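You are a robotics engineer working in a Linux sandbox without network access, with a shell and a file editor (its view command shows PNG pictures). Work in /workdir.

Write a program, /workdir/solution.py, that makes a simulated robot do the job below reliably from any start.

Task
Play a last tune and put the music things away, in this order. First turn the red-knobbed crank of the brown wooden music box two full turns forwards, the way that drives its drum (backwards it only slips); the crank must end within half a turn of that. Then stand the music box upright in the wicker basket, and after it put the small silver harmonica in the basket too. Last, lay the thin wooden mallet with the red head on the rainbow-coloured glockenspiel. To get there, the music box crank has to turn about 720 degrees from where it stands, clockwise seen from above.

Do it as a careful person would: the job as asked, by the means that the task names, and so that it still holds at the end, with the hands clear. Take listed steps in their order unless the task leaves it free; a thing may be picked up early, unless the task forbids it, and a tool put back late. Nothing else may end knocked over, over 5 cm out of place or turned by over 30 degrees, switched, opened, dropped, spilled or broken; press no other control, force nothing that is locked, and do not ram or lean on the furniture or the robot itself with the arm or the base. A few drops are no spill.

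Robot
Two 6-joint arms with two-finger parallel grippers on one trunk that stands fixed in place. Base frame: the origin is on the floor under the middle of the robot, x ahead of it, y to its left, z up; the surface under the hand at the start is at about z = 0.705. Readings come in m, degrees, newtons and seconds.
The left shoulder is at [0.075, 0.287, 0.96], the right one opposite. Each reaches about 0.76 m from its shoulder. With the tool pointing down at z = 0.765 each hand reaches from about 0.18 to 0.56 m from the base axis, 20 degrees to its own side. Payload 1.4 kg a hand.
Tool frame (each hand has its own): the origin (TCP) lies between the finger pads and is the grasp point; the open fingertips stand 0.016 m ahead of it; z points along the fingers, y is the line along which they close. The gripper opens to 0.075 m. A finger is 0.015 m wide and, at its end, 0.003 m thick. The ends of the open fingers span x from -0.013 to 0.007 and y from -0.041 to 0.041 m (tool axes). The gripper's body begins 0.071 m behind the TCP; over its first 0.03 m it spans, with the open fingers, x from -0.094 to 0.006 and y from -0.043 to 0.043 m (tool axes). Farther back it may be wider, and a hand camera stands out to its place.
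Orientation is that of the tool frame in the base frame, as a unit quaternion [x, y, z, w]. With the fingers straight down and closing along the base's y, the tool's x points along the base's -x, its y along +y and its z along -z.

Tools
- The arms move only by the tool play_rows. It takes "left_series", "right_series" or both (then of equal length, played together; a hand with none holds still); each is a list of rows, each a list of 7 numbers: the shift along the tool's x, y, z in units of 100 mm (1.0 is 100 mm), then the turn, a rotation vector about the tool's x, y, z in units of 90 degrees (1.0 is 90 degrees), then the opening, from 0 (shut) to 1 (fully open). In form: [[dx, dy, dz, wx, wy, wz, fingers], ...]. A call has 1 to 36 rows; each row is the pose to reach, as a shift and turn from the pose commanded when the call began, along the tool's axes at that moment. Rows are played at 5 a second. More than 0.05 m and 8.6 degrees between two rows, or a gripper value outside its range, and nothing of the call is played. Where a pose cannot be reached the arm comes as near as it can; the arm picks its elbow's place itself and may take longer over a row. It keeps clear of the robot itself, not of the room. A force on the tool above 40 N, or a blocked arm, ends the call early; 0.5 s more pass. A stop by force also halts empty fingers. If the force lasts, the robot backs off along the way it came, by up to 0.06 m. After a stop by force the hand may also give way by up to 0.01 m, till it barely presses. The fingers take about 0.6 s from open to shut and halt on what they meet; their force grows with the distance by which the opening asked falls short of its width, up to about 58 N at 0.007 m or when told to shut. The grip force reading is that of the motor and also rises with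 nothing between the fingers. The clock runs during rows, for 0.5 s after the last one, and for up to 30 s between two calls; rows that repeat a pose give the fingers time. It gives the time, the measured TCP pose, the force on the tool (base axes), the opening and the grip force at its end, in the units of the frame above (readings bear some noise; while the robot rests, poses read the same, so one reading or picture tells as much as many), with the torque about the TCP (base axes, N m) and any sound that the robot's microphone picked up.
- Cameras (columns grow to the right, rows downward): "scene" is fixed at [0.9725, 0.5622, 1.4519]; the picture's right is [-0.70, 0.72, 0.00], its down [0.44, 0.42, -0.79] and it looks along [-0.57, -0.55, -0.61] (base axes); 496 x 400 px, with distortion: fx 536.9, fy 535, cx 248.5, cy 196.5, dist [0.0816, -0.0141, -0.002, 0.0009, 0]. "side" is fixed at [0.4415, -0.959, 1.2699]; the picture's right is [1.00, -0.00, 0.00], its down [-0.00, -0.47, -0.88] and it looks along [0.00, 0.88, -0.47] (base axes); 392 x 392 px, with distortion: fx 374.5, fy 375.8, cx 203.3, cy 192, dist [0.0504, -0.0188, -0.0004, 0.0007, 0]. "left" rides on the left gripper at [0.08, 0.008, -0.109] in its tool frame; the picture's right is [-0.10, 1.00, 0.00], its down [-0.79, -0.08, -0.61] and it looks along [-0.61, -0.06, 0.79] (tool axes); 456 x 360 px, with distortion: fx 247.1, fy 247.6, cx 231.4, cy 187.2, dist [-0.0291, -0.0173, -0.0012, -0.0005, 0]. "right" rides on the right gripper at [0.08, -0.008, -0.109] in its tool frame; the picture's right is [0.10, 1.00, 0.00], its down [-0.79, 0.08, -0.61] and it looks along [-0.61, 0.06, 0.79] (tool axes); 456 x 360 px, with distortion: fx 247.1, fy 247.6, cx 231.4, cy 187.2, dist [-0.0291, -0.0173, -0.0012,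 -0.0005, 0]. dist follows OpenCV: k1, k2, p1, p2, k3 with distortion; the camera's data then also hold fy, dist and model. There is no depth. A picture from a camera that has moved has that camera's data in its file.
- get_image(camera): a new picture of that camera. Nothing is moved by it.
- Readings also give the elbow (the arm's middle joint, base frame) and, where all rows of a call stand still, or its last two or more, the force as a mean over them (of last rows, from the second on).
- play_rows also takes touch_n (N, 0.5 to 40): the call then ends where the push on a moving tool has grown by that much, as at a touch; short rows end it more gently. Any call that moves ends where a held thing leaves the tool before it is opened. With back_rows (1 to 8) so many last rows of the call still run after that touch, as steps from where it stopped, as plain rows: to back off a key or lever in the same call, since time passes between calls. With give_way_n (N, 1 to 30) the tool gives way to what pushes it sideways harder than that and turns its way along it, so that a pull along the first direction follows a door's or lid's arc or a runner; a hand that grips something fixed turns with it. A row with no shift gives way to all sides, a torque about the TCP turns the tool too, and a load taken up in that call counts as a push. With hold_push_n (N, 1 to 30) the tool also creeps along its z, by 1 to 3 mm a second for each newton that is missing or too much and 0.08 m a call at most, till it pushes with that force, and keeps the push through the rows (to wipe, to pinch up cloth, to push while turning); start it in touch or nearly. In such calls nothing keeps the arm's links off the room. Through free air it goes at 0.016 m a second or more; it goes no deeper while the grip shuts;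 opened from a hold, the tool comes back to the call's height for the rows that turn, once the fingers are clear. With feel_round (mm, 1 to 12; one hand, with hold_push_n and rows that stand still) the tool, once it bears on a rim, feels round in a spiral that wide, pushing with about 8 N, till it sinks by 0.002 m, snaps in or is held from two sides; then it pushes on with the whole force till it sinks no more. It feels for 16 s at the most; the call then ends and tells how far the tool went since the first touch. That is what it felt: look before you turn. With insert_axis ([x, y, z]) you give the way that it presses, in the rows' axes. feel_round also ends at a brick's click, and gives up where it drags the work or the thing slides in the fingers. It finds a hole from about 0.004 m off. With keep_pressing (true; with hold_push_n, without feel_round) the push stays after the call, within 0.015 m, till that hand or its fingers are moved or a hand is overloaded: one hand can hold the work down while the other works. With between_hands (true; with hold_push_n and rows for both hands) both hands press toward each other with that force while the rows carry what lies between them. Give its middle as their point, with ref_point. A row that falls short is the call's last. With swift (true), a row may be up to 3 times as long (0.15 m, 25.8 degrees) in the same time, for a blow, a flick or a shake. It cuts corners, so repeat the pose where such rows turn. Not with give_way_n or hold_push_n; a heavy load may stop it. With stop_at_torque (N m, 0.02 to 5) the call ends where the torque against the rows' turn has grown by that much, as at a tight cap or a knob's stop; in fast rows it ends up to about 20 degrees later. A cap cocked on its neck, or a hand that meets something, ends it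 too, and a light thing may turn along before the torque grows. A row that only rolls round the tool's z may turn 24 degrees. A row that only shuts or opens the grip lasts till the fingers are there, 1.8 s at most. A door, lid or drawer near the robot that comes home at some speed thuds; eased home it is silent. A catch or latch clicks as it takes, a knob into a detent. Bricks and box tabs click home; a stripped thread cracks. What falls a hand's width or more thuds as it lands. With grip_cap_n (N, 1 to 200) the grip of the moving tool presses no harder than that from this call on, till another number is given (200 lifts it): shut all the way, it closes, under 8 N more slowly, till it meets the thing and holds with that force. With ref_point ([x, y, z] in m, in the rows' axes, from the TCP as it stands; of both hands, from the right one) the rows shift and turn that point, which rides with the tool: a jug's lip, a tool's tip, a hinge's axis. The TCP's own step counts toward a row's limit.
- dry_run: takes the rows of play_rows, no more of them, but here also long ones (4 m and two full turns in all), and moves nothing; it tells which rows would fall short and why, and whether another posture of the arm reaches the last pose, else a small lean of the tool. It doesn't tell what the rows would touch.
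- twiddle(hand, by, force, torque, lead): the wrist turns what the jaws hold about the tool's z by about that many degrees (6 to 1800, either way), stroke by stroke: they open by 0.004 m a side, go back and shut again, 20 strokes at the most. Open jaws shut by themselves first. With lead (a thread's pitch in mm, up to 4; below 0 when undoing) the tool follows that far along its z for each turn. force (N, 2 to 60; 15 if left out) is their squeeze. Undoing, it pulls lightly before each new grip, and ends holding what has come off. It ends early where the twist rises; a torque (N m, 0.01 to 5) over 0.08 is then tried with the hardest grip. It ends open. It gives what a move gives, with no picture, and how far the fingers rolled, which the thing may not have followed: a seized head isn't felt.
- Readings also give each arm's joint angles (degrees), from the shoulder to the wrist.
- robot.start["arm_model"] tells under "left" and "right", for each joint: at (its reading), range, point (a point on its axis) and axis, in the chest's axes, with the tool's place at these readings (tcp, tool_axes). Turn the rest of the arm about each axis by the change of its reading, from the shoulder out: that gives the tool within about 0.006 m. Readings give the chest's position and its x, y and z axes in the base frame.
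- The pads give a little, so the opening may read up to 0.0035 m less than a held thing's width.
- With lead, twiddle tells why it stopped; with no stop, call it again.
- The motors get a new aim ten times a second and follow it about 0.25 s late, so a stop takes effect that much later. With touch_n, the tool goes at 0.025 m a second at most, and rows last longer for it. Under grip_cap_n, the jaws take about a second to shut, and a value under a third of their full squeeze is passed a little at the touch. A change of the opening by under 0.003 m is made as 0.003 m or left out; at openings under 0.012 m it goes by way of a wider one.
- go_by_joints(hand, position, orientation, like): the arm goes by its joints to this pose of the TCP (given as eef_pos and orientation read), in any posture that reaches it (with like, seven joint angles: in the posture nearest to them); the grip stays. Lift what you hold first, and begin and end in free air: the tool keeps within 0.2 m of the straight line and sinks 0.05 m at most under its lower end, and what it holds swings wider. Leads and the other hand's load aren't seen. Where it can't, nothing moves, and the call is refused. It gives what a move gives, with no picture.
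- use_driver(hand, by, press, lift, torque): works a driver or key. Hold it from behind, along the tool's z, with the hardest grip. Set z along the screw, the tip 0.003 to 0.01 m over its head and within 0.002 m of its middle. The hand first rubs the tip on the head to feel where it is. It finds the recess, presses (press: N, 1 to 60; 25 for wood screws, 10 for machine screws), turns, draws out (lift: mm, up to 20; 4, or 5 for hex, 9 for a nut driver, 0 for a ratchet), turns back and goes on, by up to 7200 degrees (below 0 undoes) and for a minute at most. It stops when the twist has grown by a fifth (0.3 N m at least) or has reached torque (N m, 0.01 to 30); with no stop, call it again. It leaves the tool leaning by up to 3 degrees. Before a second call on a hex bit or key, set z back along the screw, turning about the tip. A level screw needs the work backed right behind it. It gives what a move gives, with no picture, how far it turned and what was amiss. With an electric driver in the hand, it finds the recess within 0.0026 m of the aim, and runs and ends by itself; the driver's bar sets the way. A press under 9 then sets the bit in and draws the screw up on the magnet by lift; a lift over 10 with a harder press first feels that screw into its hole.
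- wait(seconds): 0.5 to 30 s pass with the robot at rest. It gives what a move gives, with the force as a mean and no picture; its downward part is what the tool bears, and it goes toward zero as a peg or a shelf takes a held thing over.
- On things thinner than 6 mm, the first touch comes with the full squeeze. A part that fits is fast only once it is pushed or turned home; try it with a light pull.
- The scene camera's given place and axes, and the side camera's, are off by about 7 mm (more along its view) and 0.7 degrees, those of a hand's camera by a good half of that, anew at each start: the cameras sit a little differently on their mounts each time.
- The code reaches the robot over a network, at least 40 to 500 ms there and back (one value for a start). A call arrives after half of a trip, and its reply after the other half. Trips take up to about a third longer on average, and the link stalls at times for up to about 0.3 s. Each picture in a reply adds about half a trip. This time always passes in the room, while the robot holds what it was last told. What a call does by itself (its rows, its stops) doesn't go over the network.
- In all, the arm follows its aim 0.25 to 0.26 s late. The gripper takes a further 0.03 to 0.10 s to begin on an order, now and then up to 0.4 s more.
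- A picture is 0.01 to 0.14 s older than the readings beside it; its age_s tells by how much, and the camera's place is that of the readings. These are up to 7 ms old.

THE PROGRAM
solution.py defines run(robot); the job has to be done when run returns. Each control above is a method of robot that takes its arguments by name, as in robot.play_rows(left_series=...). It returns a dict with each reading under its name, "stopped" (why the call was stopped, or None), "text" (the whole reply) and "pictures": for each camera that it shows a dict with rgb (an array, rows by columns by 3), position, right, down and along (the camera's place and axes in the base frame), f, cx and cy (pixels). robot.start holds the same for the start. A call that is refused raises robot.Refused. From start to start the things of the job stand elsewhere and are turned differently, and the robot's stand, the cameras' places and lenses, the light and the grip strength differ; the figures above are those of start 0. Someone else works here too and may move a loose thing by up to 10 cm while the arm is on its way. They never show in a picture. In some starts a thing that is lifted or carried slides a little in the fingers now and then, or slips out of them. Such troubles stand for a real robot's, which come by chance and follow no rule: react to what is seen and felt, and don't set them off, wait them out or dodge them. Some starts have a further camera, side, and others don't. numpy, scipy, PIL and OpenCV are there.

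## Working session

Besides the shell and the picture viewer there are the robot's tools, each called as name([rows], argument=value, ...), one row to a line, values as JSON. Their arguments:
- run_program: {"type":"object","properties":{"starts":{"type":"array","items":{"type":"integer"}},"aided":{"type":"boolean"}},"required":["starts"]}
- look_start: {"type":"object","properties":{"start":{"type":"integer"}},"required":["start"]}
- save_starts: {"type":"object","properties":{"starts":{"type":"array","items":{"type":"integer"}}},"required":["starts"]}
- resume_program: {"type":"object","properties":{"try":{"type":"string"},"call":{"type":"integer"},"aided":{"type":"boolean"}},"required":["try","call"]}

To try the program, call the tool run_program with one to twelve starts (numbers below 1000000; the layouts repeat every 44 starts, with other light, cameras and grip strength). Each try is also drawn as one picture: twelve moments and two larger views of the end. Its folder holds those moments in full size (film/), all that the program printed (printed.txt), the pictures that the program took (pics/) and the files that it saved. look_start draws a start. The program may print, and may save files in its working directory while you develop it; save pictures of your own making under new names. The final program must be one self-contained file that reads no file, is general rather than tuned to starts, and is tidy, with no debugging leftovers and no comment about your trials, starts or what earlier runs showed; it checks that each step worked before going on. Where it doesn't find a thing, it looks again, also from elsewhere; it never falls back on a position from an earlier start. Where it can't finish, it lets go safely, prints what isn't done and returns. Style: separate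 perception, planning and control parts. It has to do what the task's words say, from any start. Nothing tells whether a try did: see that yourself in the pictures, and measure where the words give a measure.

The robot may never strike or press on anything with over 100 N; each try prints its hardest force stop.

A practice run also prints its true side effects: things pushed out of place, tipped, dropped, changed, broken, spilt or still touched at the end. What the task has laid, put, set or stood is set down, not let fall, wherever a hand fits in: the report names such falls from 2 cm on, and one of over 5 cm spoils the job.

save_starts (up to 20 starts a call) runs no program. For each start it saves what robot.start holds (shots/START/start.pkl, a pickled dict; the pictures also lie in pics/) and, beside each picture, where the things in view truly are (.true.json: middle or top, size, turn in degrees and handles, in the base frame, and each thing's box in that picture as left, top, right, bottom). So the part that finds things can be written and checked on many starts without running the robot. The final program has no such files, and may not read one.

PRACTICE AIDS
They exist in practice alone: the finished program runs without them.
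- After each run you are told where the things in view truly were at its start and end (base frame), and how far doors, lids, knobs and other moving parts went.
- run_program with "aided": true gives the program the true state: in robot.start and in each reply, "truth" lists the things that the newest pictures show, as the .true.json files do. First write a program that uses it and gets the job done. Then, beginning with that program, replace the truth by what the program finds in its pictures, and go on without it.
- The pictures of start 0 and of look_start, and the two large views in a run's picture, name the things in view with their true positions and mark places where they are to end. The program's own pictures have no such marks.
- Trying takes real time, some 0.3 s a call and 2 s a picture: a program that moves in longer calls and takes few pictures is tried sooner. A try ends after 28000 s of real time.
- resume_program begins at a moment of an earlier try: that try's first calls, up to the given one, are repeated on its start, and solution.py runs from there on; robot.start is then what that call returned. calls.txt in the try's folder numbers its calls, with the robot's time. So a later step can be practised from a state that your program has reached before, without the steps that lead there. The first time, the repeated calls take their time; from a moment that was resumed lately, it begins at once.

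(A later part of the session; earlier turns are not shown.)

```bash
cd /workdir; wc -l dev/src/*; cat dev/src/70_job.py
```

```text
    12 dev/src/00_head.py
    99 dev/src/10_geometry.py
   111 dev/src/15_shapes.py
    63 dev/src/17_bodies.py
    65 dev/src/20_kinematics.py
   278 dev/src/40_vision.py
    93 dev/src/45_belief.py
   262 dev/src/47_world.py
   167 dev/src/50_reach.py
   341 dev/src/55_plans.py
   115 dev/src/60_control.py
   421 dev/src/70_job.py
  2027 total
# ======================================================================================
# Control: the job, step by step
# ======================================================================================

class Job:
    """Does the steps in their order, looks whether each has worked, and tries again where it has not."""
    WINDING = -720 * DEG
    SLOW, LADEN = 0.01, 0.025

    def __init__(self, robot):
        self.world = World(robot.start)
        self.rig = Rig(robot, self.world)
        self.reach = {side: Reach(self.world, side) for side in self.world.arms}
        self.mover, self.winder = Mover(self.world, self.reach), Winder(self.reach)
        self.fixed = [camera for camera in self.world.cameras if camera not in self.reach]
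        self.first_views = [self.world.develop(*item) for item in robot.start["pictures"].items()]
        self.out, self.side = set(self.reach), "right"
        self.carried, self.taken_from, self.crank_goal = None, None, None
        self.fallen, self.slid_from = set(), []

    def steps(self):
        """Each step in words, its method, how often that may be called, and whether it only tidies up."""
        return [("turning the crank twice", self.wind, 18, False),
                ("standing the music box in the basket", lambda: self.put(BOX), 18, False),
                ("putting the harmonica in the basket", lambda: self.put(HARMONICA), 14, False),
                ("sliding the basket back to its place", self.return_basket, 6, True),
                ("laying the mallet on the glockenspiel", lambda: self.put(MALLET), 14, False),
                ("taking the hands away", self.withdraw, 5, True)]

    def do(self):
        for name in (BASKET, GLOCKENSPIEL, BOX, HARMONICA, MALLET):
            self.world.locate(name, self.first_views)
        stuck = None
        for words, step, tries, tidying in self.steps():
            try:
                if stuck and not tidying:
                    raise Unfinished(f"it has to wait for {stuck}")
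                self.persist(step, tries)
            except Exception as reason:  # whatever it is, the hands still have to let go and leave
                print(f"Not done: {words} ({reason}).")
                stuck = stuck or not tidying and words

    def persist(self, step, tries):
        """Repeat a step until it reports that its aim is met. Setbacks in a row make the plans vary."""
        trouble, setbacks = "it did not work out", 0
        for _ in range(tries):
            for reach in self.reach.values():
                reach.variety = np.clip(setbacks - 2, 0, 4)
            try:
                self.recover()
                if step():
                    return
                setbacks = 0
            except Setback as setback:
                trouble, setbacks = str(setback), setbacks + 1
                print(f"Trying again: {trouble}.")
        raise Unfinished(trouble)

    # Looking

    def look_round(self, *needed):
        """Bring all things up to date. Those that are needed are sought with the hands' cameras if they don't show."""
        views = self.rig.views(*self.fixed, *sorted(self.out))
        missing = [name for name in SHAPES if not self.world.locate(name, views) and name in needed]
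        for name in missing:
            self.seek(name)
        return views

    def seek(self, name):
        places = [self.world.frame(name)[:3, 3]] if name in self.world.belief.anchors else []
        places += [vector(x, y, TABLE) for y in (0.35, 0.05, -0.05, -0.35) for x in (0.33, 0.6)]
        for place in places:
            views = self.look_at("left" if place[1] > 0 else "right", place, 0.35)
            if self.world.locate(name, views + self.rig.views(*self.fixed), lost=True):
                return
            if place is places[0]:
                self.world.rule_out(name)
        raise Unfinished(f"the {name} was not found")

    def look_closer(self, *names):
        """Look at things and the table around them with the nearer hand's camera."""
        for name in names:
            place = self.world.frame(name)[:3, 3]
            self.world.locate(name, self.look_at("left" if place[1] > 0 else "right", place, 0.3))

    def look_at(self, side, place, distance):
        self.travel(side, self.reach[side].vantage(place, distance), Body.empty(FULL_OPENING))
        return self.rig.views(side)

    def confirm(self, name, views, leeway):
        """Refine a thing's frame, and make sure that it is still about where it was. Returns whether it was seen."""
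        before = self.world.frame(name)
        seen = self.world.locate(name, views)
        if not seen and not any(view.camera in self.fixed for view in views):
            seen = self.world.locate(name, views + self.rig.views(*self.fixed))
        distance, angle = apart(before, self.world.frame(name))
        if distance > leeway or angle > 8 * leeway:
            raise Setback(f"the {name} is not where it was")
        return seen

    def read_crank(self, views, middle):
        """Read the crank's angle in these views, else from a closer look."""
        if not self.world.read_crank(views, middle):
            views = self.look_at(self.side, self.world.frame(BOX)[:3, 3], 0.3) + self.rig.views(*self.fixed)
            if not (self.world.locate(BOX, views, lost=True) and self.world.read_crank(views, middle)):
                raise Setback("the knob did not show")

    # Moving

    def body(self, side):
        name = self.world.held_by(side)
        if name:
            load = inverse(self.world.tool(side)) @ self.world.frame(name)
            return Body.holding(name, load, self.world.widths[side] + LET_GO)
        return Body.empty(self.rig.openings[side] * FULL_OPENING)

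    def rise(self, side):
        body, tool = self.body(side), self.world.tool(side)
        if body.lowest(tool) < CRUISE - 0.02:
            path = self.reach[side].column(tool, body, np.linspace(0, 1, 9)[1:])[0]
            self.rig.follow(side, self.world.arms[side].solve(path), 0.02)

    def park(self, side):
        self.rise(side)
        self.rig.aim_fingers(side, FULL_OPENING)
        self.rig.follow(side, self.reach[side].transit(self.reach[side].parked(), self.body(side)))
        self.out.discard(side)

    def travel(self, side, joints, body):
        """Bring one hand to a posture at cruising height, with the other one out of its way."""
        for other in self.out - {side}:
            self.park(other)
        self.out.add(side)
        self.side = side
        self.rise(side)
        self.rig.follow(side, self.reach[side].transit(joints, body), 0.04 if body.load is None else self.LADEN)

    def hover(self, side, name, approach, body):
        """Bring a hand over a frame on a thing, and return its view from there. If that tells too little,
        the hand first looks from elsewhere."""
        def arrive():
            self.travel(side, self.reach[side].above(self.world.frame(name) @ approach, body), body)
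            return self.rig.views(side)

        views = arrive()
        if self.confirm(name, views, 0.025) and self.world.vagueness(name, *views) < 0.009:
            return views
        if self.confirm(name, self.look_at(side, self.world.frame(name)[:3, 3], 0.3), 0.025):
            return arrive()
        self.seek(name)
        raise Obstructed(f"the {name} did not show")

    def descend(self, side, tool, body, height, stride, unload=False):
        """Move over a tool frame, then straight down to this height above it."""
        reach = self.reach[side]
        now = self.world.tool(side)[2, 3] - reach.stance(tool, body.feet)[0][2, 3]
        path = reach.along(shift(np.outer(np.linspace(max(now, height), height, 9), Z)) @ tool, body)
        self.rig.follow(side, path, stride, unload)
        if body.load is None and self.rig.lag(side, path[-1]) > 0.021:
            raise Obstructed(f"the {side} hand was held up on its way down")

    def check_hold(self, side):
        name = self.world.held_by(side)
        if name and self.world.widths[side] < 0.6 * self.carried.grip.width - 0.002:
            self.world.leave(name, dropped=True)
            self.fallen.add(name)
            raise Setback(f"the {name} left the fingers")

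    def recover(self):
        """Get back to where any step can begin: the hands high, and holding only what they are known to hold."""
        for side in sorted(self.out):
            self.check_hold(side)
            if not self.world.held_by(side) and self.rig.openings[side] == 0:
                self.rig.fingers(side, self.world.widths[side] + LET_GO)
            self.rise(side)

    def free_hands(self):
        for side in self.reach:
            if self.world.held_by(side):
                self.set_aside(self.world.held_by(side))

    def withdraw(self):
        self.free_hands()
        for side in sorted(self.out):
            self.park(side)
        return True

    # Taking and setting down

    def close_in(self, name, way):
        """Bring the open fingers around a thing, checking by eye at each stage."""
        side, body = way.side, Body.empty(way.grip.opening)
        self.rig.aim_fingers(side, way.grip.opening)
        try:
            self.hover(side, name, way.approach, body)
            for height, stride in ((0.035, 0.02), (0, self.SLOW)):
                self.descend(side, self.world.frame(name) @ way.approach, body, height, stride)
                self.confirm(name, self.rig.views(side), 0.012)
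        except Obstructed:
            self.mover.shunned[side, way.grip] += 2
            raise
        self.rig.settle(side, self.reach[side].along(self.world.frame(name) @ way.approach, body))

    def pick(self, name, way):
        self.close_in(name, way)
        width = self.rig.fingers(way.side, 0)
        if not way.grip.width - 0.0065 < width < way.grip.width + 0.005:
            self.rig.fingers(way.side, way.grip.opening)
            self.world.leave(name, dropped=True)
            raise Setback(f"the fingers did not shut on the {name} as they should")
        self.carried, self.taken_from = way, self.world.frame(name)
        self.world.take(name, way.side, way.grip.frame)
        self.rise(way.side)
        self.check_hold(way.side)
        self.world.locate(name, self.rig.views(way.side))

    def grip_as_seen(self, name):
        frame = inverse(self.world.frame(name)) @ self.world.tool(self.carried.side)
        return Grip(frame, self.carried.grip.width, self.carried.grip.opening)

    def carry_over(self, name, goal):
        side = self.carried.side
        body = self.body(side)
        self.travel(side, self.reach[side].above(goal @ self.grip_as_seen(name).frame, body), body)
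        self.check_hold(side)

    def set_down(self, name, goal, host=None):
        """Lower a held thing until it stands, and let go. A goal on a host follows the host."""
        side = self.carried.side
        on_host = inverse(self.world.frame(host)) @ goal if host else None
        for height, stride in ((0.03, 0.015), (-0.005, 0.006)):
            goal = self.world.frame(host) @ on_host if host else goal
            self.descend(side, goal @ self.grip_as_seen(name).frame, self.body(side), height, stride, height < 0)
            self.check_hold(side)
            if host and height > 0:
                self.confirm(host, self.rig.views(side, *self.fixed), 0.02)
        self.rig.fingers(side, self.world.widths[side] + LET_GO)
        self.world.leave(name)
        self.fallen.discard(name)
        self.rise(side)

    def set_aside(self, name, spot=None):
        """Stand a held thing on the table: at the given spot while that is free, else at the easiest one,
        else where it came from."""
        side = self.carried.side
        if spot is not None:
            self.carry_over(name, spot)
        self.look_round()
        things = {**self.world.resting(), name: self.world.frame(name)}
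        spots = np.vstack([self.mover.spots(name, things)] + ([] if spot is None else [spot[None]]))
        costs = self.mover.place_costs(name, side, self.grip_as_seen(name), spots, things)
        if spot is None or not np.isfinite(costs[-1]):
            spot = spots[costs.argmin()] if np.isfinite(costs).any() else self.taken_from
            self.carry_over(name, spot)
        self.set_down(name, spot)

    def deliver(self, name):
        """Take a held thing to its host and set it down there, or aside if the host has no place within reach."""
        side, host = self.carried.side, HOSTS[name]
        goal = self.carried.goal
        for _ in range(3):
            self.carry_over(name, goal)
            before = self.world.frame(host)
            self.look_round()
            finishers = (self.mover.finisher(name, self.world.resting(), gap) for gap in (0, 0.012))
            way = next(filter(None, (finish(side, self.grip_as_seen(name), near=True) for finish in finishers)), None)
            if not way:
                self.mover.shunned[side, self.carried.grip] += 2
                self.mover.shunned[name] += 2
                break
            goal = self.carried.goal = way.goal
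            if apart(before, self.world.frame(host))[0] < 0.02:
                self.carry_over(name, goal)
                return self.set_down(name, goal, host)
        return self.set_aside(name)

    def slide_along(self, side, tool, offset, opening):
        """Move the hand from a tool frame by an offset, against the friction of what it takes along."""
        path = self.reach[side].along(shift(np.outer(np.linspace(0, 1, 9)[1:], offset)) @ tool, Body.empty(opening))
        self.rig.follow(side, path, 0.006)
        self.rig.settle(side, path[-1], 5, 0.006)

    def push(self, name, way):
        """Push a thing along the table with the open fingers, and back away from it."""
        offset, side = (way.goal - self.world.frame(name))[:3, 3], way.side
        self.close_in(name, way)
        goal = shift(offset) @ self.world.frame(name)
        try:
            self.slide_along(side, self.world.frame(name) @ way.grip.frame, offset, way.grip.opening)
        finally:
            self.world.slide({name: self.world.laid(name, self.world.tool(side) @ inverse(way.grip.frame))})
        self.rig.follow(side, [self.reach[side].along(goal @ way.approach, self.body(side))], self.SLOW)
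        self.rise(side)

    def slide_basket(self, way):
        """Draw the basket along by its rim."""
        offset, side = (way.goal - self.world.frame(BASKET))[:3, 3], way.side
        self.close_in(BASKET, way)
        if self.rig.fingers(side, 0, force=12) < 0.004:
            raise Setback("the fingers missed the basket's rim")
        self.slid_from.append(self.world.frame(BASKET))
        start = self.world.tool(side)
        try:
            self.slide_along(side, self.world.frame(BASKET) @ way.approach, offset, way.grip.width)
            self.rig.follow(side, [self.world.joints(side)], self.SLOW)
        finally:
            slid = (self.world.tool(side) - start)[:3, 3] * [1, 1, 0]
            self.world.slide(with_basket_moved(self.world.resting(), slid))
        self.rig.fingers(side, way.grip.opening)
        self.rise(side)

    def basket_offset(self):
        """How far the basket stands from where it was before the hands slid it."""
        return (self.world.frame(BASKET) - self.slid_from[0])[:3, 3] * [1, 1, 0] if self.slid_from else np.zeros(3)

    # The steps. Each does one piece of work and returns whether its aim is met.

    def wind(self, leeway=14 * DEG):
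        if self.world.held_by(self.side):
            return self.set_aside(BOX, self.carried.goal)
        if self.crank_goal is None:
            self.read_crank(self.look_round(BOX, BASKET), 0.0)
            self.crank_goal = self.world.crank + self.WINDING
        if abs(self.world.crank - self.crank_goal) < leeway:
            return True
        things = self.world.resting()
        stroke = self.winder.stroke(things, self.world.crank, self.crank_goal, self.side)
        if stroke and np.isfinite(self.winder.turn_costs(things[BOX][None], things)[0]):
            return self.turn_crank(stroke)
        finishes = self.mover.finishes(BOX, self.mover.finisher(BOX, things))
        way = self.mover.staging(BOX, things, self.mover.picks(BOX, things), finishes,
                                 lambda spots: self.winder.turn_costs(spots, things))
        if not way:
            raise Setback("the crank is out of reach")
        return self.pick(BOX, way)

    def turn_crank(self, stroke):
        side, body, reach = stroke.side, self.winder.body, self.reach[stroke.side]

        def tools(cranks):
            return self.winder.tools(self.world.frame(BOX), cranks, stroke.flip)

        self.rig.aim_fingers(side, self.winder.OPENING)
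        views = self.hover(side, BOX, self.winder.tools(np.eye(4), self.world.crank, stroke.flip), body)
        self.read_crank(views, self.world.crank)
        if abs(self.world.crank - stroke.cranks[0]) > 12 * DEG:
            raise Setback("the knob is not where it was")
        self.travel(side, reach.above(tools(self.world.crank), body), body)
        self.descend(side, tools(self.world.crank), body, 0, self.SLOW)
        self.confirm(BOX, self.rig.views(side), 0.012)
        first, last = self.world.crank, stroke.cranks[-1]
        cranks = np.r_[np.linspace(first, last, len(stroke.cranks)), last + np.sign(first - last) * 8 * DEG]
        try:
            self.rig.follow(side, reach.along(tools(cranks), body), 0.024)
        finally:
            self.world.crank = (first + last) / 2
            self.world.belief.loosen(BOX, lying(0.003, 3))
        self.rise(side)
        views = self.rig.views(side)
        self.confirm(BOX, views, np.inf)
        self.read_crank(views, self.world.crank)
        if abs(self.world.crank - first) < 3 * DEG:
            raise Setback("the knob did not follow the fingers")

    def put(self, name):
        host = HOSTS[name]
        if self.world.held_by(self.side):
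            if self.carried.goal[2, 3] > TABLE + BASKET_FLOOR / 2:
                return self.deliver(name)
            return self.set_aside(name, self.carried.goal)
        try:
            views = self.look_round(host, name)
        except Unfinished as reason:
            if not self.world.on_host(name):
                raise
            print(f"The {name} went to its place, but that could not be confirmed ({reason}).")
            return True
        if self.world.on_host(name):
            return name not in self.fallen or self.put_anew(name, views)
        if name == BOX:
            self.read_crank(views, self.world.crank)
            if not self.wind(24 * DEG):
                return False
        things = self.world.resting()
        if host == BASKET and len(self.slid_from) < 3:
            names = [thing for thing in (BOX, HARMONICA)[name != BOX:] if thing in things]
            way = self.mover.basket_aid(names, things, self.basket_offset())
            if way:
                return self.slide_basket(way)
        way = self.mover.push(name, things)
        if way:
            return self.push(name, way)
        way = self.mover.transfer(name, things)
        if not way:
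            self.look_closer(name, host)
            raise Setback(f"no hand can take the {name} to the {host}")
        return self.pick(name, way)

    def put_anew(self, name, views):
        """Take up a thing that has fallen into its place, if that is easy, so as to set it down properly."""
        self.fallen.remove(name)
        if name == BOX:
            self.world.read_crank(views, self.world.crank)
        way = self.mover.transfer(name, self.world.resting())
        return self.pick(name, way) if way and way.cost < 7 else True

    def return_basket(self):
        if self.slid_from:
            self.free_hands()
            self.look_round(BASKET)
        if np.linalg.norm(self.basket_offset()) <= BASKET_LEEWAY:
            return True
        for share in (1.0, 0.75):
            way = self.mover.drag(self.world.resting(), -share * self.basket_offset(), known_free=True)
            if way:
                return self.slide_basket(way)
        raise Setback("no hand can slide the basket")


def run(robot):
    Job(robot).do()
```

```bash
cd /workdir; cat dev/src/55_plans.py
```

```text
# ======================================================================================
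# Planning: where to take hold of things, where to set them down, and how to turn the crank
# ======================================================================================

@dataclass(frozen=True, eq=False)
class Grip:
    """The tool's frame in a thing's frame, the width that it holds and the opening with which it comes."""
    frame: np.ndarray
    width: float
    opening: float
    cost: float = 0.0


def box_grips():
    """The wooden case is wider than the jaws, so the box is held by its gear housing."""
    grips = [Grip(shift([0.026, 0.011, 0.074]) @ downward(0, tilt * DEG), 0.0295, 0.052, cost)
             for tilt, cost in ((10, 0), (25, 0.1), (38, 0.3), (48, 0.7))]
    return grips + [Grip(shift([0.028, 0.011, 0.076]) @ downward(np.pi, 8 * DEG), 0.0295, 0.052, 0.4)]


def rod_grips(middle, offsets, width, opening, gap):
    """Grips across a long thing, with the fingertips this far above the table."""
    grips = []
    for offset, tilt, yaw in zip(*grid(offsets, np.radians([0, 15, 30, -12, -24]), [0, np.pi])):
        frame = downward(yaw, tilt)
        place = shift([middle + offset, 0, gap - carry(frame, finger_tips(0))[:, 2].min()])
        grips.append(Grip(place @ frame, width, opening, (offset / 0.04) ** 2 + (tilt / (45 * DEG)) ** 2))
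    return sorted(grips, key=lambda grip: grip.cost)


def rim_grips():
    frames = []
    for quarter, along, flip in zip(*grid(range(4), np.linspace(-1, 1, 9), BOTH)):
        depth, length = np.roll(BASKET_INSIDE, quarter)
        frames.append(turn(Z, quarter * np.pi / 2) @ shift([depth + 0.018, along * (length - 0.025), 0.118])
                      @ downward(flip * np.pi / 2))
    return [Grip(frame, 0.018, 0.056) for frame in frames]


GRIPS = {BOX: box_grips(), BASKET: rim_grips(),
         HARMONICA: rod_grips(0, [0, -0.02, 0.02, -0.036, 0.036], 0.0245, 0.054, 0.003),
         MALLET: rod_grips(0.035, [0, -0.025, 0.015], 0.007, 0.04, 0.0)}
# The harmonica can also be pushed sideways, with the front edges of the open fingers.
PUSHES = [Grip(downward(yaw) @ shift([-0.0195, aside, -0.0225]), 0.05, 0.05, abs(aside) / 0.04)
          for yaw in np.pi / 2 * BOTH for aside in (0, -0.012, 0.012)]
# Light things line up with the jaws, so the hand may come at them a little askew, at a cost.
SKEWS = [(np.eye(4), 0.0),
         *((turn(axis, sign * angle * DEG), 1.0) for axis, angle in ((X, 15), (Z, 20)) for sign in BOTH)]
# By how much the hand may lean away from a grip to reach it: with ease, and at the most.
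PICK_LEAN = {BOX: np.radians([9, 24]), HARMONICA: np.radians([9, 22]), MALLET: np.radians([15, 34]),
             BASKET: np.radians([14, 32])}
PLACE_LEAN = {BOX: np.radians([8, 18]), HARMONICA: np.radians([16, 34]), MALLET: np.radians([24, 50])}
LET_GO = 0.016
BASKET_LEEWAY = 0.035


@dataclass
class Way:
    """A hand and a grip, the frame in which it comes (in the thing's frame), and where the thing goes."""
    cost: float
    side: str
    grip: Grip
    approach: np.ndarray = None
    goal: np.ndarray = None


def cheapest(ways):
    return min((way for way in ways if way and np.isfinite(way.cost)), key=lambda way: way.cost, default=None)


def obstacles_of(things, *ignored):
    return TRUNK + [(frame @ piece, half) for name, frame in things.items() if name not in ignored
                    for piece, half in SLABS[name]]


def with_basket_moved(things, offset):
    return {name: shift(offset) @ frame if within(things[BASKET], BASKET_INSIDE, [frame[:3, 3]])[0] else frame
            for name, frame in things.items()}


def goals(name, host):
    """Frames in which a thing is in the basket or on the glockenspiel, and what speaks against each."""
    if name == MALLET:
        y, yaw, flip = grid([0, -0.008, 0.008, -0.016, 0.016], np.radians([0, -12, 12]), [0, np.pi])
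        return host @ level(-0.018 * np.cos(flip), y, BAR_TOP, yaw + flip), (y / 0.012) ** 2 + (yaw / (20 * DEG)) ** 2
    x, y, yaw = grid(np.arange(-0.12, 0.121, 0.015), np.arange(-0.064, 0.065, 0.016), np.arange(0, 360, 15) * DEG)
    frames = np.random.default_rng(0).permutation(level(x, y, BASKET_FLOOR, yaw))
    frames = frames[within(np.eye(4), BASKET_INSIDE - 0.008, carry(frames, slab_points(SLABS[name][:1]))).all(1)]
    return host @ frames, np.zeros(len(frames))


class Mover:
    """Plans how things are moved, by rating many grips and places. `things` maps names to frames."""
    STAGING_COST, PUSH_COST, NO_ROOM_COST = 2.5, 2.5, 12.0

    def __init__(self, world, reach):
        self.world, self.reach = world, reach
        self.shunned = collections.Counter()  # extra costs for grips, and for deliveries, that have not worked

    def grips(self, name):
        """The grips of a thing; of the box, those in whose way the knob does not stand."""
        def unblocked(grip):
            x, y, _ = carry(inverse(grip.frame), [knob_place(self.world.crank)])[0]
            return x > 0.02 or abs(y) + KNOB_RADIUS < grip.opening / 2 or abs(y) > grip.opening / 2 + 0.024

        return [grip for grip in GRIPS[name] if name != BOX or unblocked(grip)]

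    def pick_costs(self, name, side, opening, tools, things):
        return self.reach[side].rate(tools, Body.empty(opening), obstacles_of(things, name), PICK_LEAN[name])

    def place_costs(self, name, side, grip, frames, things, keep=None):
        body = Body.holding(name, inverse(grip.frame), grip.width + LET_GO)
        obstacles = obstacles_of(things, name, *[GLOCKENSPIEL] * (name == MALLET))
        return self.reach[side].rate(frames @ grip.frame, body, obstacles, PLACE_LEAN[name], keep)

    def picks(self, name, things):
        """All ways to take hold of a thing where it is, the best first."""
        options = []
        for grip in self.grips(name):
            for skew, cost in SKEWS if name in (HARMONICA, MALLET) else SKEWS[:1]:
                approach = shift(grip.frame[:3, 3]) @ skew @ shift(-grip.frame[:3, 3]) @ grip.frame
                tips = finger_tips(grip.opening)
                approach[2, 3] += carry(grip.frame, tips)[:, 2].min() - carry(approach, tips)[:, 2].min()
                options.append((grip, approach, grip.cost + cost))
        ways = []
        for side in self.reach:
            for opening in sorted({grip.opening for grip, _, _ in options}):
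                alike = [option for option in options if option[0].opening == opening]
                costs = self.pick_costs(name, side, opening, things[name] @ [option[1] for option in alike], things)
                ways += [Way(cost + extra + self.shunned[side, grip], side, grip, approach)
                         for cost, (grip, approach, extra) in zip(costs, alike) if np.isfinite(cost)]
        return sorted(ways, key=lambda way: way.cost)

    def least_pick_cost(self, name, things):
        return min([way.cost for way in self.picks(name, things)[:1]] + [self.NO_ROOM_COST])

    def room_for_harmonica(self, things):
        """A function that tells what it will cost to add the harmonica with the box in a given frame,
        and the least that this can be."""
        things = {name: frame for name, frame in things.items() if name != BOX}
        frames, options = goals(HARMONICA, things[BASKET])[0], []
        plain = [grip for grip in GRIPS[HARMONICA]
                 if grip.frame[0, 3] == 0 and grip.frame[0, 2] >= 0 and grip.frame[1, 1] > 0]
        for side, grip in itertools.product(self.reach, plain):
            costs = grip.cost + self.place_costs(HARMONICA, side, grip, frames, things, 200)
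            body = Body.holding(HARMONICA, inverse(grip.frame), grip.width + LET_GO)
            fine = np.flatnonzero(costs < 6)[:50]
            if len(fine):
                tools = self.reach[side].column(frames[fine] @ grip.frame, body, np.array([0, 0.3]))[0]
                options.append((costs[fine], tools, body))

        def cost_with(box):
            solids = [(box @ piece, half) for piece, half in SLABS[BOX]]
            return min([np.maximum(costs, gap_cost(clearance(tools, body.balls, solids).min(1))).min()
                        for costs, tools, body in options] + [self.NO_ROOM_COST])

        return cost_with, min([costs.min() for costs, _, _ in options] + [self.NO_ROOM_COST])

    def finisher(self, name, things, gap=0.0):
        """A function that gives the best way for a hand and a grip to set a thing on its host, or None.
        The thing may be let go at a small gap above it."""
        frames, against = goals(name, shift(gap * Z) @ things[HOSTS[name]])
        room, least = self.room_for_harmonica(things) if name == BOX else (lambda frame: 0, 0)
        room_at = functools.cache(lambda i: room(frames[i]))

        @functools.cache
        def finish(side, grip, near=None):
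            costs = against + self.place_costs(name, side, grip, frames, things, 250)
            if near:
                distance, angle = apart(frames @ grip.frame, self.world.tool(side))
                costs += 2 * distance + 0.3 * angle
            best = Way(np.inf, side, grip)
            for i in np.argsort(costs)[:100]:
                if not costs[i] + least < best.cost - 0.1:
                    break
                best = cheapest([best, Way(costs[i] + room_at(i), side, grip, goal=frames[i])])
            return cheapest([best])

        return finish

    def finishes(self, name, finish):
        """The ways to set a thing on its host with its plainest grips, the best first."""
        ways = [finish(side, grip) for side in self.reach for grip in self.grips(name)[:14]]
        return sorted(filter(None, ways), key=lambda way: way.cost + way.grip.cost)

    def spots(self, name, things):
        """Frames in which a thing would stand free on the table."""
        random = np.random.default_rng(0)
        x, y = random.uniform((0.25, -0.45), (0.56, 0.45), (8000, 2)).T
        frames = level(x, y, TABLE, random.uniform(0, 2 * np.pi, len(x)))
        outline = slab_points(SLABS[name][:1 if name == BOX else None], 0.04)
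        places = carry(frames, outline)
        free = self.world.on_table(places) & (self.world.bare(places) | within(things[name], 0.12, places))
        frames = frames[free.all(1) & ~within(things[BASKET], BASKET_OUTSIDE, frames[:, :3, 3])]
        return frames[clearance(frames, as_balls(outline), obstacles_of(things, name)) > 0.015][:400]

    def staging(self, name, things, picks, finishes, further=None):
        """The best way to move a thing to a spot on the table from which it can be taken to its host.
        `further` gives the costs of other work that is to be done there."""
        spots = self.spots(name, things)
        onward = np.full(len(spots), 30.0 if further else np.inf)
        for way in finishes[:6]:
            again = self.pick_costs(name, way.side, way.grip.opening, spots @ way.grip.frame, things)
            onward = np.minimum(onward, way.cost + way.grip.cost + again)
        onward += self.STAGING_COST + (further(spots) if further else 0)
        ways = []
        for pick in picks[:6] if len(spots) else ():
            costs = pick.cost + onward + self.place_costs(name, pick.side, pick.grip, spots, things)
            ways.append(Way(costs.min(), pick.side, pick.grip, pick.approach, spots[costs.argmin()]))
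        return cheapest(ways)

    def transfer(self, name, things):
        """The best next move of a thing: to its host, or to a spot from which it can be taken there."""
        picks, finish, best = self.picks(name, things), self.finisher(name, things), None
        for pick in picks[:40]:
            if best and pick.cost > best.cost - 0.2:
                break
            way = finish(pick.side, pick.grip)
            best = cheapest([best, way and Way(pick.cost + way.cost, pick.side, pick.grip, pick.approach, way.goal)])
        if picks and not (best and best.cost < picks[0].cost + self.STAGING_COST):
            best = cheapest([best, self.staging(name, things, picks, self.finishes(name, finish))])
        return best

    def push(self, name, things):
        """A push that brings a hemmed-in harmonica to where it is much easier to take, or None."""
        best, least = None, self.least_pick_cost(name, things) if name == HARMONICA else 0
        outline = slab_points(SLABS[name], 0.02)
        for side, grip in itertools.product(self.reach, PUSHES) if least > self.PUSH_COST else ():
            approach = grip.frame @ shift(-0.014 * X)
            frames = things[name] @ shift(np.outer(np.arange(9) * 0.03, grip.frame[:3, 0]))
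            tools = np.vstack([things[name] @ approach[None], frames[1:] @ grip.frame])
            core = carry(frames, 0.7 * outline)
            free = (self.world.bare(core) | within(things[name], (0.06, 0.04), core)).all(1)
            free &= self.world.on_table(frames[:, :3, 3])
            free &= clearance(frames, as_balls(outline), obstacles_of(things, name)) > 0.005
            costs = np.where(free, self.pick_costs(name, side, grip.opening, tools, things), np.inf)
            costs = np.maximum.accumulate(costs) / 2 + grip.cost + self.PUSH_COST + self.shunned[side, grip]
            for frame, cost in zip(frames[1:], costs[1:]):
                if cost < least:
                    cost += self.least_pick_cost(name, {**things, name: frame})
                    if cost < least - 0.2:
                        best, least = Way(cost, side, grip, approach, frame), cost
        return best

    def drag(self, things, offset, known_free=False):
        """The best way to slide the basket by its rim, pulling as nearly in line with its middle as can be."""
        basket, moved = things[BASKET], with_basket_moved(things, offset)
        outline = slab_points(SLABS[BASKET], 0.03)
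        swept = carry(shift(np.outer([0.5, 1], offset)) @ basket, outline).reshape(-1, 3)
        swept = swept[~within(basket, BASKET_OUTSIDE + 0.012, swept)]
        others = obstacles_of({name: frame for name, frame in things.items() if moved[name] is frame})
        borne = self.world.on_table(carry(moved[BASKET], block(0.06 * BOTH, 0.06 * BOTH, [0]))).all()
        free = known_free or borne and self.world.bare(swept).all()
        if not free or clearance(np.eye(4), as_balls(swept), others) < 0.012:
            return None
        tools = basket @ [grip.frame for grip in GRIPS[BASKET]]
        lever = np.cross(tools[:, :3, 3] - basket[:3, 3], unit(offset))[:, 2]
        ways = []
        for side in self.reach:
            costs = (lever / 0.05) ** 2 + np.maximum(self.pick_costs(BASKET, side, 0.056, tools, things),
                                                     self.pick_costs(BASKET, side, 0.056, shift(offset) @ tools, moved))
            costs += [self.shunned[side, grip] for grip in GRIPS[BASKET]]
            grip = GRIPS[BASKET][costs.argmin()]
            ways.append(Way(costs.min(), side, grip, grip.frame, moved[BASKET]))
        return cheapest(ways)

    def basket_aid(self, names, things, so_far):
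        """A slide of the basket that makes these things much easier to put in, or None. The basket may be
        too far off for the hands, or leave them no room next to a thing."""
        pushes = {name: self.push(name, things) for name in names}

        def pick_cost(state):
            return sum(min(self.least_pick_cost(name, state), push.cost if push else np.inf)
                       for name, push in pushes.items())

        def place_cost(state):
            ways = self.finishes(names[0], self.finisher(names[0], state))
            return ways[0].cost + ways[0].grip.cost if ways else 2 * self.NO_ROOM_COST

        picking, placing = pick_cost(things), place_cost(things) + self.shunned[names[0]]
        basket, options = things[BASKET], []
        to_shoulders = [reach.arm.points[0, :2] - basket[:2, 3] for reach in self.reach.values()]
        nearer = unit(min(to_shoulders, key=np.linalg.norm))
        for distance, angle in zip(*grid([BASKET_LEEWAY - 0.005, 0.06, 0.085, 0.11], np.arange(0, 360, 22.5) * DEG)):
            offset = distance * turn(Z, yaw_of(basket) + angle)[:3, 0]
            effort = 1.5 + 10 * distance + 1.5 * (np.linalg.norm(so_far + offset) > BASKET_LEEWAY)
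            relief = placing * min(offset[:2] @ nearer / 0.07, 1)
            way = self.drag(things, offset) if effort < max(relief, 0) + picking * (picking > 2) else None
            if way:
                cost = effort + 0.5 * way.cost + pick_cost(with_basket_moved(things, offset))
                options.append((cost - relief, cost, offset, way))
        best, least = None, picking + placing
        for _, cost, offset, way in sorted(options, key=lambda option: option[0])[:10]:
            if cost + 0.3 < least:
                cost += place_cost(with_basket_moved(things, offset))
                if cost < least:
                    best, least = way, cost
        return best


@dataclass
class Stroke:
    side: str
    cranks: np.ndarray
    flip: float


class Winder:
    """Plans strokes in which the knob rides between the half open fingers."""
    KNOB_IN_TOOL, OPENING, LAG = np.array([-0.01, 0, 0.003]), 0.0315, 17 * DEG

    def __init__(self, reach):
        self.reach = reach
        self.body = Body(hand_balls(self.OPENING), self.KNOB_IN_TOOL[None])

    def tools(self, box, cranks, flip):
        return box @ shift(knob_place(cranks)) @ downward(cranks + flip) @ shift(-self.KNOB_IN_TOOL)

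    def _costs(self, side, boxes, cranks, flip, things):
        tools = self.tools(boxes[:, None], cranks, flip).reshape(-1, 4, 4)
        costs = self.reach[side].rate(tools, self.body, obstacles_of(things, BOX), np.radians([20, 42]))
        return costs.reshape(len(boxes), len(cranks))

    def turn_costs(self, boxes, things):
        """How hard the worst stretch of a full turn is for a box in each of these frames."""
        cranks = np.arange(0, 360, 30) * DEG
        costs = np.array([self._costs(side, boxes, cranks, flip, things) for side in self.reach for flip in (0, np.pi)])
        return np.maximum(costs, np.roll(costs, 1, -1)).min(0).max(-1)

    def stroke(self, things, crank, goal, last_side):
        """The stroke that takes the knob farthest toward a crank angle, or None."""
        span = min(abs(goal - crank) + self.LAG, 220 * DEG)
        steps = np.linspace(0, span, int(span / (6 * DEG)) + 2)
        cranks, best, most = crank + np.sign(goal - crank) * steps, None, 0
        for side in self.reach:
            for flip in (0, np.pi):
                costs = np.maximum.accumulate(self._costs(side, things[BOX][None], cranks, flip, things)[0])
                gains = (steps - self.LAG) / (1 + 0.2 * costs) * (1 if side == last_side else 0.5)
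                if gains.max() > most:
                    best, most = Stroke(side, cranks[:gains.argmax() + 1], flip), gains.max()
        return best
```

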